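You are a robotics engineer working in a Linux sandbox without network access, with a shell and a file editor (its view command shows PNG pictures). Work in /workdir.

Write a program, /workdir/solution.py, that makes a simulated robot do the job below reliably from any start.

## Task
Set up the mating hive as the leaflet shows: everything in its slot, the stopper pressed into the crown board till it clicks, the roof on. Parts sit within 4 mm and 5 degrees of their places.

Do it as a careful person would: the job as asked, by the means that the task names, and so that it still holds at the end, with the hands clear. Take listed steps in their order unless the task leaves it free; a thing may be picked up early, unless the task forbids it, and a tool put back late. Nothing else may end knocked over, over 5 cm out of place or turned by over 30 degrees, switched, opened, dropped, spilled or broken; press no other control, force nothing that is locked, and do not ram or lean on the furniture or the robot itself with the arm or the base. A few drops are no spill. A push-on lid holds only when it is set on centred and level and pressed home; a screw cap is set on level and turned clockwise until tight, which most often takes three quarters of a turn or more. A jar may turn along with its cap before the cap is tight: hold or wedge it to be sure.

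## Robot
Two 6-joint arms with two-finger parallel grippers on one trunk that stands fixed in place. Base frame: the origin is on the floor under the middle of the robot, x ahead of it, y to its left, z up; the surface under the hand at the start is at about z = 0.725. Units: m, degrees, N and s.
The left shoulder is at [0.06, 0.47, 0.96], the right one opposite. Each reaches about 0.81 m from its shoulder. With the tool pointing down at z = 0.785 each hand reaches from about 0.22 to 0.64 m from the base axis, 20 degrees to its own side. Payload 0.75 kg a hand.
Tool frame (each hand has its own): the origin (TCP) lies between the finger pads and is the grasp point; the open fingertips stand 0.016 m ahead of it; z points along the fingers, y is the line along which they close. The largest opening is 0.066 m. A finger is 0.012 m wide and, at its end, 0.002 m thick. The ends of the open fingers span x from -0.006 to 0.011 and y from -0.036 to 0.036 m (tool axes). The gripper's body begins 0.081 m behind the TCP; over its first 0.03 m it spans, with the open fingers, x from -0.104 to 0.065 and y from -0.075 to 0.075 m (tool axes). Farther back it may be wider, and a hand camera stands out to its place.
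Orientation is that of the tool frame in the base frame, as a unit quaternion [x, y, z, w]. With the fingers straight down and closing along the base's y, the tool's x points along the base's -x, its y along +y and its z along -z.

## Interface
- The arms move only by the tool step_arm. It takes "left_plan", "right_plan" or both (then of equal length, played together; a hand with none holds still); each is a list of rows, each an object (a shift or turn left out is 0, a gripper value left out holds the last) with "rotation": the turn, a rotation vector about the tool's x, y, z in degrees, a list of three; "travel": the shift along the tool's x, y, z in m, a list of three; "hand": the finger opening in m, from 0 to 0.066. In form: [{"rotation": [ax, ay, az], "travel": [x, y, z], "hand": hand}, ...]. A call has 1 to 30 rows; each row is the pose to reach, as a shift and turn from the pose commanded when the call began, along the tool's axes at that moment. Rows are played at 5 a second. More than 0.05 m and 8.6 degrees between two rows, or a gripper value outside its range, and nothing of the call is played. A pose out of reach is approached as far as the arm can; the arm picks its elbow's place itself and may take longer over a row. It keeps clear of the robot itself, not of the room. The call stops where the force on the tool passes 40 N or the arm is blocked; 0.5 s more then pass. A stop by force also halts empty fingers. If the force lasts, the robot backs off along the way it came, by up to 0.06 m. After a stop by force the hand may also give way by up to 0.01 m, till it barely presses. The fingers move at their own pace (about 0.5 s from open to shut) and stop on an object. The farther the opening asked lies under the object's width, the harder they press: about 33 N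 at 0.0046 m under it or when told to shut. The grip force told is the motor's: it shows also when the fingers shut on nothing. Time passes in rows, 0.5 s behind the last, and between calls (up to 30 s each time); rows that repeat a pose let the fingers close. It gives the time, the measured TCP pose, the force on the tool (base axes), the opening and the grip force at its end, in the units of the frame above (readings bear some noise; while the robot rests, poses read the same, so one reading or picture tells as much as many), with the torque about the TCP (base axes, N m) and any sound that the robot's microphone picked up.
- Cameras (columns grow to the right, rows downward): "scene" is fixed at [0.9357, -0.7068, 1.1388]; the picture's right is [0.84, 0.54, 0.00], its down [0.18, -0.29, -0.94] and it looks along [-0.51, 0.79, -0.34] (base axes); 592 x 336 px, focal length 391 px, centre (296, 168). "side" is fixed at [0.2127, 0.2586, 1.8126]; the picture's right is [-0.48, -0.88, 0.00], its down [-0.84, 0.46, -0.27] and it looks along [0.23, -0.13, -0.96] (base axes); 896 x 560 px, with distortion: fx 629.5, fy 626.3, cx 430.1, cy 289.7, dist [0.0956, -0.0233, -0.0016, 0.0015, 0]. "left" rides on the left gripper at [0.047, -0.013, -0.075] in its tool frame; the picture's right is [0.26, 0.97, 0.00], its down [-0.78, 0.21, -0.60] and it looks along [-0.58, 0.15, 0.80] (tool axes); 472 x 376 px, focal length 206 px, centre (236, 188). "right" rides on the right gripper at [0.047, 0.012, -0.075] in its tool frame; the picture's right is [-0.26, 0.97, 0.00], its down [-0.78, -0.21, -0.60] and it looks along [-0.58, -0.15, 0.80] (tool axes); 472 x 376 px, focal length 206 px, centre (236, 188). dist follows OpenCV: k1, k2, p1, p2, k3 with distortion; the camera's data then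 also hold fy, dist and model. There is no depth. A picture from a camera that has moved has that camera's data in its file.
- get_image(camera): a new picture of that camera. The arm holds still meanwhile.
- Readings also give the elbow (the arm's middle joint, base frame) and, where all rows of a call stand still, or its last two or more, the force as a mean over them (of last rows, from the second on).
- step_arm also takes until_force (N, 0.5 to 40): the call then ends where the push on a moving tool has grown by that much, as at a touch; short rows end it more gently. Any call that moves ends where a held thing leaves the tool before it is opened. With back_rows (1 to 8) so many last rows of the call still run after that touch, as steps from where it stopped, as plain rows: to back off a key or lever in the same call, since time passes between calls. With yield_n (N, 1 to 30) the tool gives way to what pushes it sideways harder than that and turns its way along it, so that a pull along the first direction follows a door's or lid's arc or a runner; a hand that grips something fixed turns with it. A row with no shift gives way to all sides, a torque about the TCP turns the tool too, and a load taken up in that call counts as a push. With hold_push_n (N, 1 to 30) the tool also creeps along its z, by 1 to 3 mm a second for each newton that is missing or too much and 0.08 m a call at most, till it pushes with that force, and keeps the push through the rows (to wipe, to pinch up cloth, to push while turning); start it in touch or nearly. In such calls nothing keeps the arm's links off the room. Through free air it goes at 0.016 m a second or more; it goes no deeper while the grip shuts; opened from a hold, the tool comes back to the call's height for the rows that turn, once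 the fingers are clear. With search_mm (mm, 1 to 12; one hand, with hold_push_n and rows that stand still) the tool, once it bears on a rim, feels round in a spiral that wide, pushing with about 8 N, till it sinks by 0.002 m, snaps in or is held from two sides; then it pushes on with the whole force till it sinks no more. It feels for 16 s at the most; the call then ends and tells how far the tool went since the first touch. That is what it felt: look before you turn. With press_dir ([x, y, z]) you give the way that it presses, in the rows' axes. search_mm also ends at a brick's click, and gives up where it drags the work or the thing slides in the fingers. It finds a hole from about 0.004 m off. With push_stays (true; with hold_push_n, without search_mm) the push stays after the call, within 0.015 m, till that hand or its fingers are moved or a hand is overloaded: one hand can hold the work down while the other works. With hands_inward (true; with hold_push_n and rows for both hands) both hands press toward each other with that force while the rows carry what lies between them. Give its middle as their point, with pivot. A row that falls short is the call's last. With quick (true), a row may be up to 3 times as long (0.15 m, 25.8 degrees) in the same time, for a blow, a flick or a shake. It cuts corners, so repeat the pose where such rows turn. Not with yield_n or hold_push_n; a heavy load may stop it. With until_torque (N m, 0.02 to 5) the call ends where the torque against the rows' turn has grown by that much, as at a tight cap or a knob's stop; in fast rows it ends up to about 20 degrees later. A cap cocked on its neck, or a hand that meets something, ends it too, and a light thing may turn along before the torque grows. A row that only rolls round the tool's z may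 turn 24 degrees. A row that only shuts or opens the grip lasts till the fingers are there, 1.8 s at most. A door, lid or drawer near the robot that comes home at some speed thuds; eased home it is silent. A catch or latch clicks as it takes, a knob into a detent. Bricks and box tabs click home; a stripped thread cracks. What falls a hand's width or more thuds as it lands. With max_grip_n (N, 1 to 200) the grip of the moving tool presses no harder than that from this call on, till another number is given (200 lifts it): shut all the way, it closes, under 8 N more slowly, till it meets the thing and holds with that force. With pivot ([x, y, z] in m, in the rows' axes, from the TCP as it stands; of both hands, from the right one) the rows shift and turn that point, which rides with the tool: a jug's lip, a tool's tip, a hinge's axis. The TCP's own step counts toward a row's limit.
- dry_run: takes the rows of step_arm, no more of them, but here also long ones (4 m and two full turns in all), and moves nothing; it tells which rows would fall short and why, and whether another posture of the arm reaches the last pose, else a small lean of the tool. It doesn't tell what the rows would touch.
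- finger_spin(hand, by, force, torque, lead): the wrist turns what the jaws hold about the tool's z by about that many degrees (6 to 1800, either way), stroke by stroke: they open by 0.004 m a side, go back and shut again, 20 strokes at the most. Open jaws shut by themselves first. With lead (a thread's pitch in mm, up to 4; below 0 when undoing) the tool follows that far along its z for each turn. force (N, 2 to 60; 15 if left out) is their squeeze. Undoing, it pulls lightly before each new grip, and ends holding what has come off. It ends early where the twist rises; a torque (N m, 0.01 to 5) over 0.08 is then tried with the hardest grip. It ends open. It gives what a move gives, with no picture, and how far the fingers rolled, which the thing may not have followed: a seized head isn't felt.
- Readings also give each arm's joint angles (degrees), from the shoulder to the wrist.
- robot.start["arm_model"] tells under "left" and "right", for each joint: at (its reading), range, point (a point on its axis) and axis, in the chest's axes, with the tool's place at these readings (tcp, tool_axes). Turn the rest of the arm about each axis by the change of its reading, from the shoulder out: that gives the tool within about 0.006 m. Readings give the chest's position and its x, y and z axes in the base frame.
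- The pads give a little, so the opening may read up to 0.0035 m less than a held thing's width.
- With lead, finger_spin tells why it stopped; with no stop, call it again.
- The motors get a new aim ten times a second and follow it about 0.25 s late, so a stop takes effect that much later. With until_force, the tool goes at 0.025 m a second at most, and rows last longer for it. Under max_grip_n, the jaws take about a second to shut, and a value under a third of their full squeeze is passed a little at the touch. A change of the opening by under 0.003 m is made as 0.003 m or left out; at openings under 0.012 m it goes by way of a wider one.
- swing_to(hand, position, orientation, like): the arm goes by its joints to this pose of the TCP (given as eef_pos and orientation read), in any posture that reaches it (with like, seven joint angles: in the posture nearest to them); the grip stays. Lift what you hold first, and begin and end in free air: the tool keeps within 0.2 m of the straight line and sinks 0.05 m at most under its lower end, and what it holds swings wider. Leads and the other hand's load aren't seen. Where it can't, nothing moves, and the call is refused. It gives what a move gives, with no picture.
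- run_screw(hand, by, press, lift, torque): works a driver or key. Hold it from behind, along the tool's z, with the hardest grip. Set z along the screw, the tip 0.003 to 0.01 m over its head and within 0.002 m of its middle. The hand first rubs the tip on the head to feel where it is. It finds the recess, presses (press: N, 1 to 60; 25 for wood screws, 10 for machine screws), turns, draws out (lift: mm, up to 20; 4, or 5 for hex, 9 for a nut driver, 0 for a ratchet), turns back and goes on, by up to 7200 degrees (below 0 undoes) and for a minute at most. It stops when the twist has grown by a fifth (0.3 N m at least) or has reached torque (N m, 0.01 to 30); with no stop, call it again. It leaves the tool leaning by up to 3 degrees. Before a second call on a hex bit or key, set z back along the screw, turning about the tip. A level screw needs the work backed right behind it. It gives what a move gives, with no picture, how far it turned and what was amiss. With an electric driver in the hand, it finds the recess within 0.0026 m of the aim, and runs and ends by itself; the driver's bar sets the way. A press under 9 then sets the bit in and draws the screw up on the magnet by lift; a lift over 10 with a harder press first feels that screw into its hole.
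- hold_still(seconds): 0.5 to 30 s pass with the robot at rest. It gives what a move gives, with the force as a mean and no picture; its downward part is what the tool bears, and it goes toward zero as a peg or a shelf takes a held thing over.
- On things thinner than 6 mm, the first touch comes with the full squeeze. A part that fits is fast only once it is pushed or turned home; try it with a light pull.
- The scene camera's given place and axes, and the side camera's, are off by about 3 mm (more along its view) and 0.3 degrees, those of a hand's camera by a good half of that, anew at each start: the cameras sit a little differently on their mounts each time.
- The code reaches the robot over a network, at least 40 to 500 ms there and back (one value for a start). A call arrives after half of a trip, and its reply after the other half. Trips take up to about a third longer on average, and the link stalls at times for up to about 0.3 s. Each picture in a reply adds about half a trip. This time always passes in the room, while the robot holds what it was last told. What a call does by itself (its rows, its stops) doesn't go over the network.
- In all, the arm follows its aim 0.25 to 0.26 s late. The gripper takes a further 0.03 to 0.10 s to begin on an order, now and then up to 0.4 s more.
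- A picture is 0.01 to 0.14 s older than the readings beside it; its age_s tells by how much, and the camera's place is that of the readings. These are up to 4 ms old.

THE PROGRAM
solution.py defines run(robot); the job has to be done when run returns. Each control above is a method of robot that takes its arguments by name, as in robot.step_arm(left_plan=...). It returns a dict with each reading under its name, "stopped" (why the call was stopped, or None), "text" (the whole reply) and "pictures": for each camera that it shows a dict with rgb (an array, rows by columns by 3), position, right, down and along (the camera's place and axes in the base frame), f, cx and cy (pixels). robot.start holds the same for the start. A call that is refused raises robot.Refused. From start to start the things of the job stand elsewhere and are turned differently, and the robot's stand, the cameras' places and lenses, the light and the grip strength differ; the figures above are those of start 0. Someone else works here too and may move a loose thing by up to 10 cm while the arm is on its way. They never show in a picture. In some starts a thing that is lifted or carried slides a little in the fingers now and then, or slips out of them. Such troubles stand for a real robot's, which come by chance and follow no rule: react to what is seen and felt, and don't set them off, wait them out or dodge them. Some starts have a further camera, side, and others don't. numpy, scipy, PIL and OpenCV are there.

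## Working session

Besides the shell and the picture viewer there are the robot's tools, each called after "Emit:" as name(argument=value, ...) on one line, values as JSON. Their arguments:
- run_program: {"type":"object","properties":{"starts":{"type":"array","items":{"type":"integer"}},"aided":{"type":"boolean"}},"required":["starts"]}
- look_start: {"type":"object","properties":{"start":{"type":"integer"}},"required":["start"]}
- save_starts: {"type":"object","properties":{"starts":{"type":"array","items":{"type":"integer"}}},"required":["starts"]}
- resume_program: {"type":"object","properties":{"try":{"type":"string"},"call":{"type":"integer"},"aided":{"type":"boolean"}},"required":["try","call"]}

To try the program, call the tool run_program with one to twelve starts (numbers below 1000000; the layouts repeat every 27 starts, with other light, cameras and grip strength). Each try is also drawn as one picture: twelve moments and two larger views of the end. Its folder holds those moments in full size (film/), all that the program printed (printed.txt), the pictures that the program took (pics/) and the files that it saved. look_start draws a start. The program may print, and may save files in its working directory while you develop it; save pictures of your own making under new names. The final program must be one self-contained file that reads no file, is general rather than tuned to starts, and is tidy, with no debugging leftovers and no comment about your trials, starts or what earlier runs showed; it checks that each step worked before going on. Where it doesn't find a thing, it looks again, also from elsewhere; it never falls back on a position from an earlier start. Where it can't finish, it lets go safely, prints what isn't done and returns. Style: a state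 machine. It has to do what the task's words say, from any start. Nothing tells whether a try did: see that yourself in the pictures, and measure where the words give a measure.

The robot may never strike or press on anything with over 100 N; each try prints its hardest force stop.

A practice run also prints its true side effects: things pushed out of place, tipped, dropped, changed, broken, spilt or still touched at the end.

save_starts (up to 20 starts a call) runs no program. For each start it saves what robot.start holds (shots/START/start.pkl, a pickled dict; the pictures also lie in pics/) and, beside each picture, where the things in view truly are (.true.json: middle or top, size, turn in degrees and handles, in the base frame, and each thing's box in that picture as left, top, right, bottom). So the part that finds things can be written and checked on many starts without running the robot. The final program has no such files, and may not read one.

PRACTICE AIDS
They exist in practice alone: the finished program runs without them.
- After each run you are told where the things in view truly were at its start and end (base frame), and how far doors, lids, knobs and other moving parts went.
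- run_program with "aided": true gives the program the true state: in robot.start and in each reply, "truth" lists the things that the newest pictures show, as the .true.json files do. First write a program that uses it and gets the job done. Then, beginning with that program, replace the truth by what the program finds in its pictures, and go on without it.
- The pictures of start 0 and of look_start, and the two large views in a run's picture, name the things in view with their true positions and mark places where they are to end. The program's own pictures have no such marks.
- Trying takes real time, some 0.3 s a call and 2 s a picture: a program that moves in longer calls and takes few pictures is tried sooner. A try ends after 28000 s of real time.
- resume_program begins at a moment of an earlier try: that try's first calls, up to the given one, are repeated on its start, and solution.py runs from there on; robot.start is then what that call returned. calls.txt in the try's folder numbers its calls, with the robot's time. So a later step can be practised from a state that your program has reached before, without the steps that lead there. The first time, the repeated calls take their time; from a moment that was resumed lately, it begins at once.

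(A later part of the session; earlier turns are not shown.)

View /workdir/v/a.png

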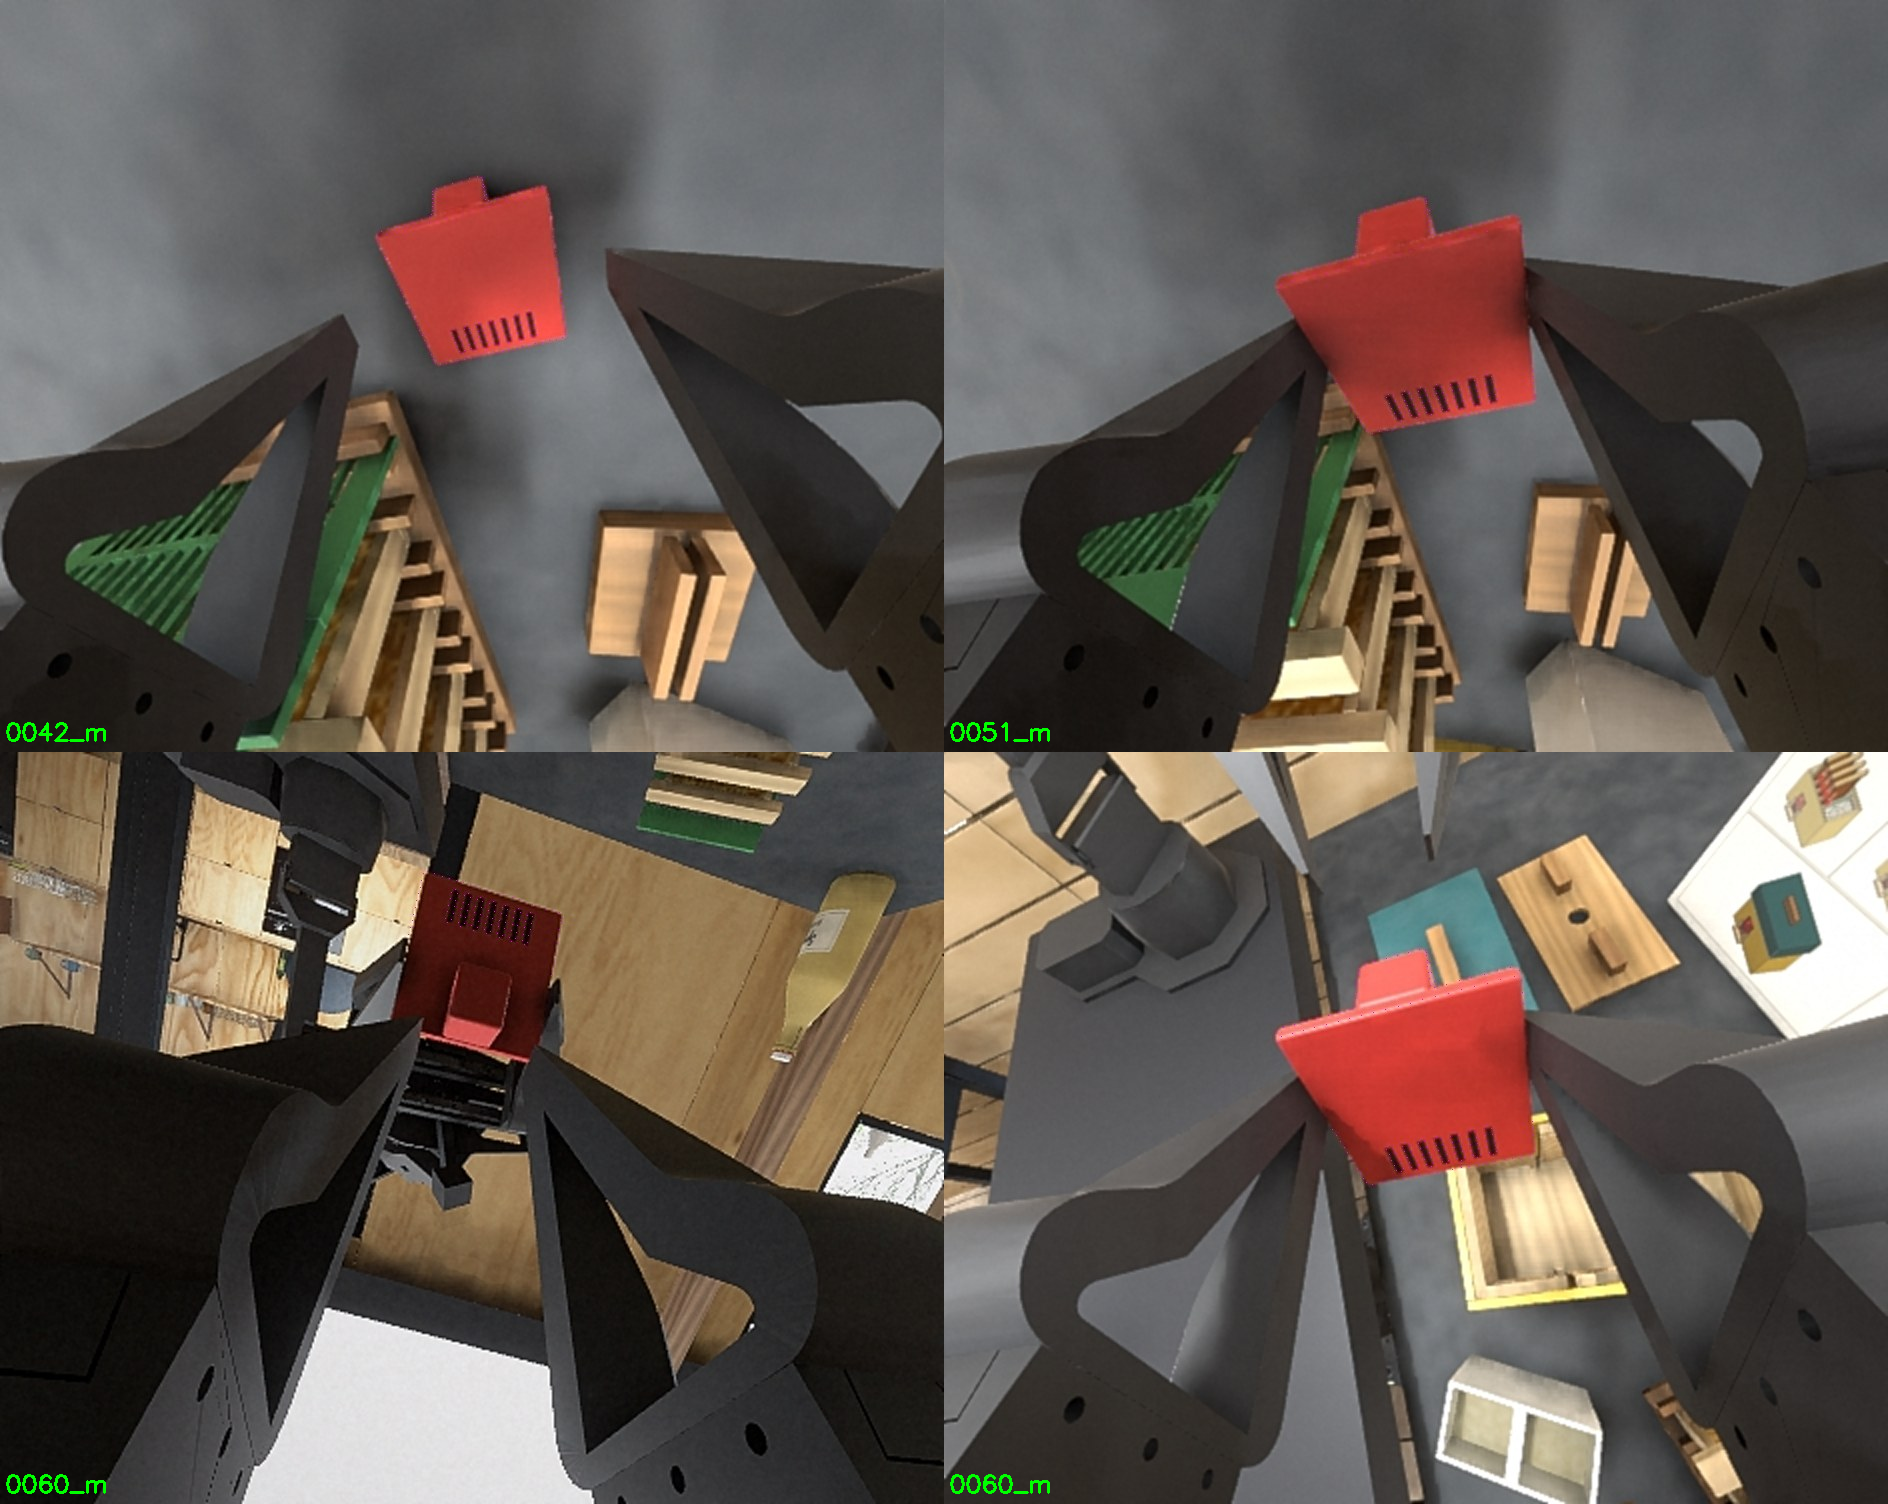

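```bash
cd /workdir; ls; ls dev dev/src runs; wc -l dev/src/*.py; cat dev/build.sh; cat solution.py
```

```text
dev
pics
runs
shots
solution.py
start0
v
dev:
__pycache__
build.sh
c1.pkl
c1.py
common.py
dev.py
e1.pkl
e1.py
e2.py
ex.py
f1.py
j1.pkl
j1.py
j2.pkl
j2.py
j3.py
j4.py
kin.py
m1.py
m2.py
m3.py
m4.py
main.py
meas.py
meas2.py
p1.py
p2.py
p3.py
show.py
src
vis.py
world.py

dev/src:
a_geometry.py
b_things.py
c_vision.py
d_search.py
e_arm.py
f_parts.py
g_plan.py
h_job.py

runs:
003_start0
004_start6
004_start8
005_start20
006_start25
007_start3
008_start19
009_start19
010_start19
010_start9
011_start19
012_start19
013_start7
  256 dev/src/a_geometry.py
  160 dev/src/b_things.py
  317 dev/src/c_vision.py
   94 dev/src/d_search.py
  197 dev/src/e_arm.py
  112 dev/src/f_parts.py
  297 dev/src/g_plan.py
  421 dev/src/h_job.py
 1854 total
#!/bin/bash
cat /workdir/dev/src/[a-z]_*.py > /workdir/dev/main.py
import sys; sys.path.insert(0,'/workdir/dev')
from dev import run
```

```bash
cd /workdir/dev/src; cat a_geometry.py b_things.py
```

```text
"""Sets up the mating hive as its leaflet shows.

The hand cameras find every thing by fitting the edges of its known shape. A Kalman filter
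holds the poses of the things together with the errors of the arms' joint readings. A state
machine stands the hive within reach, then picks, seats and checks each part in its turn.
"""
import math
from collections import namedtuple
from itertools import product

import cv2
import numpy as np
from scipy.sparse.csgraph import dijkstra
from scipy.spatial.transform import Rotation

MM = 0.001
TABLE = 0.725
EYE = np.eye(4)


# ------------------------------------------------------------------ geometry

def unit(v):
    v = np.asarray(v, float)
    return v / (np.linalg.norm(v, axis=-1, keepdims=True) + 1e-12)


def pose(p=(0, 0, 0), R=None):
    T = np.eye(4)
    T[:3, 3] = p
    if R is not None:
        T[:3, :3] = R
    return T


def shift(x=0, y=0, z=0):
    """A translation given in mm."""
    return pose((x * MM, y * MM, z * MM))


def turn(axis, degrees):
    return pose(R=cv2.Rodrigues(unit(axis) * math.radians(degrees))[0])


def rx(degrees):
    return turn((1, 0, 0), degrees)


def ry(degrees):
    return turn((0, 1, 0), degrees)


def rz(degrees):
    return turn((0, 0, 1), degrees)


def inv(T):
    out = np.zeros_like(T)
    out[..., :3, :3] = np.swapaxes(T[..., :3, :3], -1, -2)
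    out[..., :3, 3:] = -out[..., :3, :3] @ T[..., :3, 3:]
    out[..., 3, 3] = 1
    return out


def apply(T, points):
    return np.asarray(points) @ np.swapaxes(T[..., :3, :3], -1, -2) + (T[:3, 3] if T.ndim == 2 else T[..., None, :3, 3])


def step_pose(step):
    """The pose for a step: a shift in m, then a rotation vector in radians."""
    return pose(step[:3], cv2.Rodrigues(np.array(step[3:], float))[0])


def step_poses(steps):
    """step_pose for many steps at once."""
    out = np.tile(EYE, (len(steps), 1, 1))
    out[:, :3, :3], out[:, :3, 3] = Rotation.from_rotvec(steps[:, 3:]).as_matrix(), steps[:, :3]
    return out


def step_between(A, B):
    D = inv(A) @ B
    return np.r_[D[:3, 3], cv2.Rodrigues(D[:3, :3])[0].ravel()]


def angle_between(A, B):
    return math.degrees(np.linalg.norm(step_between(A, B)[3:]))


def adjoint(T):
    """Carries a small step from the axes of T to those that T is given in."""
    R = T[:3, :3]
    return np.block([[R, np.cross(T[:3, 3], R.T).T], [np.zeros((3, 3)), R]])


def spread(x, y, z, about_x, about_y, about_z):
    """Standard deviations of a pose, from mm and degrees."""
    return np.diag([x * MM, y * MM, z * MM, *np.radians([about_x, about_y, about_z])])


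def camera_pose(picture):
    u, _, v = np.linalg.svd(np.array([picture["right"], picture["down"], picture["along"]], float).T)
    return pose(picture["position"], u @ v)


CORNERS = np.array([(x, y, z) for x in (-1, 1) for y in (-1, 1) for z in (-1, 1)], float)


class Boxes:
    """Oriented boxes: a pose and three half sizes each."""

    def __init__(self, poses, halves):
        self.poses, self.halves = np.reshape(poses, (-1, 4, 4)), np.reshape(halves, (-1, 3))

    @classmethod
    def of(cls, spans):
        """From rows (x0, x1, y0, y1, z0, z1) in mm."""
        spans = np.array([s[:6] for s in spans], float).reshape(-1, 3, 2) * MM
        return cls([pose(c) for c in spans.mean(2)], np.ptp(spans, axis=2) / 2)

    def __add__(self, other):
        return Boxes(np.vstack([self.poses, other.poses]), np.vstack([self.halves, other.halves]))

    def moved(self, T):
        return Boxes(T @ self.poses, self.halves)

    def corners(self):
        return apply(self.poses, CORNERS * self.halves[:, None])

    def gaps(self, poses, others, far=0.04):
        """The least gap to the others, up to far, with these boxes at each of the poses."""
        placed = np.reshape(poses, (-1, 1, 4, 4)) @ self.poses
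        out = np.full(len(placed), far)
        back = inv(others.poses)
        radius = np.linalg.norm(self.halves, axis=1)
        for first in range(0, len(placed), 100):
            mine = placed[first:first + 100]
            local = np.abs(apply(back, mine[..., :3, 3].reshape(-1, 3))) - others.halves[:, None]
            near = np.linalg.norm(np.maximum(local, 0), axis=2).reshape(len(back), len(mine), -1) < radius + far
            b, n, a = np.nonzero(near)
            np.minimum.at(out, n + first, separation(back[b] @ mine[n, a], others.halves[b], self.halves[a]))
        return out

    def hide(self, origins, targets):
        """Whether a box lies between each origin and its target."""
        back = inv(self.poses)
        a, b = apply(back, origins), apply(back, targets)
        d = np.where(np.abs(b - a) < 1e-9, 1e-9, b - a)
        one, two = (-self.halves[:, None] - a) / d, (self.halves[:, None] - a) / d
        enter, leave = np.minimum(one, two).max(2), np.maximum(one, two).min(2)
        return ((enter < leave) & (leave > 0) & (enter < 0.98)).any(0)


def separation(T, a, b):
    """Separating axis gaps between boxes a at the origin and boxes b at the poses T."""
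    R, t = T[:, :3, :3], T[:, :3, 3]
    A = np.abs(R)
    best = np.maximum((np.abs(t) - a - (A * b[:, None]).sum(2)).max(1),
                      (np.abs((R * t[:, :, None]).sum(1)) - b - (A * a[:, :, None]).sum(1)).max(1))
    for i in range(3):
        j, k = (i + 1) % 3, (i + 2) % 3
        apart = np.abs(t[:, k, None] * R[:, j] - t[:, j, None] * R[:, k])
        reach = (a[:, j, None] * A[:, k] + a[:, k, None] * A[:, j]
                 + np.roll(b, -1, 1) * np.roll(A[:, i], -2, 1) + np.roll(b, -2, 1) * np.roll(A[:, i], -1, 1))
        length = np.sqrt(np.maximum(1 - R[:, i] ** 2, 1e-9))
        best = np.maximum(best, np.where(length > 0.05, (apart - reach) / length, -1).max(1))
    return best


# ------------------------------------------------------------------ the robot's build

UPPER_ARM = np.array([0.06, 0, 0.3])
FOREARM, WRIST_TO_TOOL = 0.3, 0.1997
JOINT_AXES = np.eye(3)[[2, 1, 1, 2, 1, 2]]
JOINT_OFFSETS = np.array([(0, 0, 0), (0, 0, 0), UPPER_ARM, (0, 0, FOREARM), (0, 0, 0), (0, 0, 0)])
JOINT_LOW = np.array([-120, -85, 20, -125, 8, -174])
JOINT_HIGH = np.array([120, 71.5, 160, 125, 125, 174])
LEEWAY_SCALE = np.array([1, 3, 1, 1, 1.5, 1.5])
DOWN = ry(180)

# Cross sections of a finger in mm: tool z, x from and to, inner and outer face.
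FINGER = np.array([(16, -1, 8, 0, 2.5), (-5, -8, 13, 0.5, 9), (-30, -19, 20, 2, 17),
                   (-45, -25, 26, 3, 26), (-55, -25, 26, 3.5, 27), (-81, -22, 18, 4, 26)])
PALM = Boxes.of([(-28, 28, -75, 75, -112, -81), (0, 65, -28, 28, -112, -72),
                 (-104, 0, -32, 32, -150, -81), (-45, 45, -40, 40, -200, -112)])
FOREARM_BOX = Boxes.of([(-40, 40, -45, 45, -40, 320)])
UPPER_ARM_BOX = Boxes.of([(-40, 80, -55, 55, 0, 330)])
TRUNK = Boxes.of([(-150, 170, -600, 600, 700, 900)])
TABLE_TOP = Boxes.of([(0, 1500, -1000, 1000, 600, TABLE / MM)])


def links(shoulder, q):
    """The frames of the six joints and of the tool, for one set of joint angles (degrees) or many."""
    q = np.radians(q)
    frames, T = [], pose(shoulder)
    for k, (offset, axis) in enumerate(zip(JOINT_OFFSETS, JOINT_AXES)):
        a, b = (0, 1) if axis[2] else (2, 0)
        joint = np.zeros((*q.shape[:-1], 4, 4)) + pose(offset)
        joint[..., a, a] = joint[..., b, b] = np.cos(q[..., k])
        joint[..., b, a], joint[..., a, b] = np.sin(q[..., k]), -np.sin(q[..., k])
        T = T @ joint
        frames.append(T)
    return np.stack(frames + [T @ pose((0, 0, WRIST_TO_TOOL))], -3)


def jacobian(shoulder, q):
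    """The step of the tool for a radian at each joint."""
    frames = inv(links(shoulder, q)[-1]) @ links(shoulder, q)[:-1]
    axes = (frames[:, :3, :3] @ JOINT_AXES[:, :, None])[:, :, 0]
    return np.c_[np.cross(frames[:, :3, 3], axes), axes].T


def joints_for(shoulder, T):
    """Joint angles with the elbow up and the wrist bent down, for one tool pose or many."""
    R = T[..., :3, :3]
    w = T[..., :3, 3] - R[..., 2] * WRIST_TO_TOOL - shoulder
    upper, far = np.linalg.norm(UPPER_ARM), np.linalg.norm(w, axis=-1)
    lean = np.arctan2(np.hypot(w[..., 0], w[..., 1]), w[..., 2])
    waist = np.arctan2(w[..., 1], w[..., 0])
    split = (upper ** 2 - FOREARM ** 2) / far
    lift = lean - np.arccos(np.clip((far + split) / (2 * upper), -1, 1)) - math.atan2(UPPER_ARM[0], UPPER_ARM[2])
    pitch = lean + np.arccos(np.clip((far - split) / (2 * FOREARM), -1, 1))
    c, s, cp, sp = (f(a)[..., None] for a in (waist, pitch) for f in (np.cos, np.sin))
    ahead, y = c * R[..., 0, :] + s * R[..., 1, :], c * R[..., 1, :] - s * R[..., 0, :]
    x, z = cp * ahead - sp * R[..., 2, :], sp * ahead + cp * R[..., 2, :]
    return np.degrees(np.stack([waist, lift, pitch - lift, np.arctan2(y[..., 2], x[..., 2]),
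                                np.arccos(np.clip(z[..., 2], -1, 1)), np.arctan2(z[..., 1], -z[..., 0])], -1))


def leeway(shoulder, T):
    """Roughly the degrees left to the nearest joint limit; below zero where the pose is out of reach."""
    q = joints_for(shoulder, T)
    far = np.linalg.norm(T[..., :3, 3] - T[..., :3, 2] * WRIST_TO_TOOL - shoulder, axis=-1)
    beyond = np.maximum(far - np.linalg.norm(UPPER_ARM) - FOREARM, 0) / MM
    return (np.minimum(q - JOINT_LOW, JOINT_HIGH - q) * LEEWAY_SCALE).min(-1) - beyond


def finger_section(z):
    return [np.interp(-z, -FINGER[:, 0], FINGER[:, k]) for k in range(1, 5)]


def gripper(opening):
    """The boxes of a gripper in its tool frame."""
    cuts, spans = (16, 12, 7, 1, -6, -17, -32, -81), []
    for ahead, behind in zip(cuts, cuts[1:]):
        x0, x1, _, outer = finger_section(max(behind + 1, -55))
        inner = finger_section(ahead)[2]
        spans += [(x0, x1, s * (opening / 2 / MM + inner), s * (opening / 2 / MM + outer), behind, ahead) for s in (1, -1)]
    return Boxes.of(spans) + PALM


def finger_hulls(opening):
    """Convex pieces of both fingers in the tool frame, eight corners each."""
    rings = np.array([[[(x, s * (opening / 2 / MM + y), z) for x in (x0, x1) for y in (y0, y1)]
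                       for z, x0, x1, y0, y1 in FINGER] for s in (1, -1)]) * MM
    return np.concatenate([rings[:, :-1], rings[:, 1:]], 2).reshape(-1, 8, 3)


# ------------------------------------------------------------------ the things

# Brightness, redness and blueness (see features) of each material beyond those of the table,
# on faces that look up and on faces that look sideways.
COLOURS = {
    "table": ((0, 0, 0), (0, 0, 0)),
    "yellow": ((0.58, 0.12, -0.7), (0.3, 0.28, -1.05)),
    "pine": ((0.37, 0.19, -0.35), (0.25, 0.28, -0.5)),
    "ply": ((0.47, 0.28, -0.48), (0.1, 0.38, -0.6)),
    "beech": ((0.33, 0.3, -0.44), (0, 0.36, -0.55)),
    "walnut": ((0, 0.29, -0.37), (-0.2, 0.39, -0.57)),
    "cream": ((0.55, 0.11, -0.25), (0.28, 0.23, -0.42)),
    "comb": ((0.1, 0.45, -0.87), (0.02, 0.45, -0.87)),
    "cork": ((0.44, 0.28, -0.47), (0.05, 0.34, -0.53)),
    "white": ((0.63, 0.04, -0.03), (0.36, 0.08, -0.14)),
    "paper": ((0.65, 0.04, -0.04), (0.6, 0.04, -0.04)),
    "fondant": ((0.35, 0.07, -0.24), (0.35, 0.07, -0.24)),
    "green": ((0.15, -0.45, -0.22), (-0.18, -0.35, -0.3)),
    "red": ((0.25, 1.16, -0.56), (0.05, 1.23, -0.63)),
    "teal": ((0.06, -0.43, 0.18), (-0.21, -0.36, 0.11)),
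    "dark": ((-0.32, 0.13, -0.17), (-0.36, 0.16, -0.24)),
    "hole": ((-0.09, 0.09, -0.11), (-0.09, 0.09, -0.11)),
}
TABLE_LOOK = np.array([2.72, -0.04, 0.03])
LOOKS = TABLE_LOOK + np.array(list(COLOURS.values()))
MATERIAL = {name: i for i, name in enumerate(COLOURS)}


def outermost(points):
    """The few points that span most of the convex hull."""
    ways = np.vstack([CORNERS * weights for weights in ((1, 1, 1), (4, 1, 1), (1, 4, 1), (1, 1, 4))])
    return points[np.unique((points @ ways.T).argmax(0))]


class Shape:
    """A solid of boxes (x0, x1, y0, y1, z0, z1, material) and upright cones
    (r0, r1, z0, z1, material), given in mm, with points along its edges."""
    STEP = 2.5 * MM

    def __init__(self, boxes, cones=(), solid=None):
        spans = np.array([b[:6] for b in boxes], float).reshape(-1, 3, 2) * MM
        self.lo, self.hi = spans.min(2), spans.max(2)
        self.material = np.array([MATERIAL[b[6]] for b in boxes], int)
        self.cones = [(*np.array(c[:4]) * MM, MATERIAL[c[4]]) for c in cones]
        self.solid = Boxes.of(solid or boxes)
        points, ways = (np.vstack(x) for x in zip(*self.edges()))
        first = np.sort(np.unique(points.round(4), axis=0, return_index=True)[1])
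        self.points, self.ways = points[first], ways[first]
        self.low, self.high = self.points.min(0), self.points.max(0)
        self.middle = (self.low + self.high) / 2
        self.materials = {*self.material, *(c[4] for c in self.cones)} - {MATERIAL["dark"], MATERIAL["hole"]}
        self.hull = outermost(self.points if cones and not boxes else self.solid.corners().reshape(-1, 3))

    def edges(self):
        axes = np.eye(3)
        for lo, hi in zip(self.lo, self.hi):
            for a in range(3):
                n = int((hi[a] - lo[a]) / self.STEP + 0.5)
                u, v = axes[(a + 1) % 3], axes[(a + 2) % 3]
                for corner in (0 * u, u, v, u + v):
                    p = lo + (hi - lo) * (corner + np.outer((np.arange(n) + 0.5) / max(n, 1), axes[a]))
                    around = np.sort([self.filling(p + 2e-5 * w) for w in (u + v, u - v, v - u, -u - v)], 0)
                    count = (around > 0).sum(0)
                    keep = (count % 2 == 1) | ((count == 2) & (around[2] != around[3]))
                    yield p[keep], np.tile(axes[a], (keep.sum(), 1))
        a = np.linspace(0, 2 * math.pi, 36, endpoint=False)
        for r0, r1, z0, z1, _ in self.cones:
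            for r, z in ((r0, z0), (r1, z1)):
                yield np.c_[r * np.cos(a), r * np.sin(a), 0 * a + z], np.c_[-np.sin(a), np.cos(a), 0 * a]

    def filling(self, p):
        inside = np.all((p[:, None] > self.lo) & (p[:, None] < self.hi), 2)
        return (inside * self.material).max(1, initial=0)

    def cast(self, o, d):
        """Which of the unit rays d from o hit, and distance, material and normal for these."""
        r = 1 / np.where(np.abs(d) < 1e-9, 1e-9, d)
        a, b = (self.low - MM - o) * r, (self.high + MM - o) * r
        near = np.flatnonzero(np.maximum(np.minimum(a, b).max(1), 0) < np.maximum(a, b).min(1))
        d, r = d[near], r[near].astype(np.float32)
        far, material, normal = np.full(len(d), np.inf), np.zeros(len(d), int), np.zeros((len(d), 3))
        if len(self.lo) and len(d):
            lo, hi = (self.lo - o).astype(np.float32), (self.hi - o).astype(np.float32)
            ends = [(lo[:, k] * r[:, k, None], hi[:, k] * r[:, k, None]) for k in range(3)]
            enter = [np.minimum(*e) for e in ends]
            first = np.maximum(np.maximum(enter[0], enter[1]), enter[2])
            last = np.minimum(np.minimum(np.maximum(*ends[0]), np.maximum(*ends[1])), np.maximum(*ends[2]))
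            first = np.where((first < last) & (first > 0), first, np.inf)
            box, rows = first.argmin(1), np.arange(len(d))
            axis = np.argmax([e[rows, box] for e in enter], 0)
            far[:], material[:] = first[rows, box], self.material[box]
            normal[rows, axis] = -np.sign(d[rows, axis])
        for r0, r1, z0, z1, stuff in self.cones if len(d) else ():
            slope = (r1 - r0) / (z1 - z0)
            radius = r0 + slope * (o[2] - z0)
            A = d[:, 0] ** 2 + d[:, 1] ** 2 - (slope * d[:, 2]) ** 2
            B = d[:, :2] @ o[:2] - radius * slope * d[:, 2]
            root = B * B - A * (o[:2] @ o[:2] - radius ** 2)
            wall = (-B - np.sqrt(np.maximum(root, 0))) / np.where(np.abs(A) < 1e-9, 1e-9, A)
            p = o + d * wall[:, None]
            hits = [(wall, (root > 0) & (p[:, 2] > z0) & (p[:, 2] < z1), unit(p * [1, 1, 0]))]
            for rim, z, sign in ((r0, z0, -1), (r1, z1, 1)):
                cap = (z - o[2]) * r[:, 2]
                inside = np.linalg.norm(o[:2] + d[:, :2] * cap[:, None], axis=1) < rim
                hits.append((cap, inside, np.tile([0, 0, sign], (len(d), 1))))
            for distance, hit, n in hits:
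                hit = hit & (distance > 0) & (distance < far)
                far[hit], material[hit], normal[hit] = distance[hit], stuff, n[hit]
        return near, far, material, normal


def both(box, axis):
    """A box and its mirror image along the axis."""
    return [box, tuple(-v if i // 2 == axis else v for i, v in enumerate(box))]


FRAME_SLOTS = (-85, -50, -15, 20)
RACK_SLOTS = (-84, -40, 4, 48)
RACK_END_SLOT = 90
PORCH = -40


def hive_shape():
    walls = both((-119, 119, 60, 66, 0, 118, "yellow"), 1) + both((113, 119, -60, 60, 0, 118, "yellow"), 0)
    liner = both((105, 113, -60, 60, 0, 112, "pine"), 0) + [(-105, 105, -52, 52, 0, 12, "pine")]
    for box in ((-105, 43, 52, 60, 0, 102), (49, 105, 52, 60, 0, 112), (49, 54, 47, 52, 0, 100)):
        liner += both((*box, "pine"), 1)
    ends = [-105] + [x + side for x in FRAME_SLOTS for side in (-10, 10)] + [43]
    for x0, x1 in zip(ends[::2], ends[1::2]):
        liner += both((x0, x1, 52, 60, 102, 112, "pine"), 1)
    porch = (both((26, 32, -71.4, -66, 12, 44, "pine"), 0) + both((19, 32, -75.3, -71.4, 12, 44, "pine"), 0)
             + [(-36, 36, -88, -66, 4, 12, "pine"), (-16, 16, -66.1, -66, 14, 25.5, "dark")])
    return Shape(walls + liner + [(x0 + PORCH, x1 + PORCH, *rest) for x0, x1, *rest in porch])


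def rack_shape():
    rails = [(x + side * 10.2, x + side * 15.4) for x in RACK_SLOTS for side in (1, -1)]
    rails += [(RACK_END_SLOT + side * 3, RACK_END_SLOT + side * 8.6) for side in (1, -1)]
    return Shape([(-107, 107, -60, 60, 0, 12, "walnut")] + [(*x, -57, 57, 12, 26, "walnut") for x in rails])


def slide_shape():
    body = [(-25, 25, 0, 3.4, 0, 56, "red"), (-8, 8, -18, 0, 39, 56, "red")]
    return Shape(body + [(k * 4.5 - 1, k * 4.5 + 1, -0.05, 3.45, 3.5, 16, "dark") for k in range(-3, 4)], solid=body)


HIVE, RACK, SLIDE = hive_shape(), rack_shape(), slide_shape()
EXCLUDER = Shape([(-2, 2, -59, 59, 0, 98, "green")])
FEEDER = Shape(both((21.5, 24.5, -51, 51, 0, 97, "white"), 0) + both((-21.5, 21.5, 48, 51, 0, 97, "white"), 1)
               + [(-21.5, 21.5, -4, 4, 62, 97, "white"), (-21.5, 21.5, -48, 48, 3, 62, "fondant"),
                  (-21.5, 21.5, -48, 48, 0, 3, "white")])
FRAME = Shape([(-9, 9, -59, 59, 79, 88, "cream"), (-8.9, 8.9, -41, 41, 6, 79, "comb"), (-9, 9, -41, 41, 0, 6, "cream")]
              + both((-9, 9, 41, 47, 0, 79, "cream"), 1), solid=[(-9, 9, -59, 59, 79, 88), (-9, 9, -47, 47, 0, 79)])
CROWN = Shape([(-112, 112, -59, 59, 0, 6, "ply")] + both((40, 95, -8.6, 8.6, 6, 23, "beech"), 0), [(12, 12, 6, 6.05, "hole")])
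STOPPER = Shape([], [(11.5, 13.3, 0, 22, "cork")], solid=[(-12, 12, -12, 12, 0, 22)])
ROOF = Shape([(-127, 127, -74, 74, 0, 46, "teal"), (-45, 45, -10, 10, 46, 66, "beech")])
HOLDER = Shape([(-32.5, 32.5, -40, 40, 0, 11.5, "beech")] + both((2.7, 8.4, -37, 37, 11.5, 32, "beech"), 0))
LEAFLET = Shape([(-210, 210, 0, 3, 0, 297, "paper")])
```

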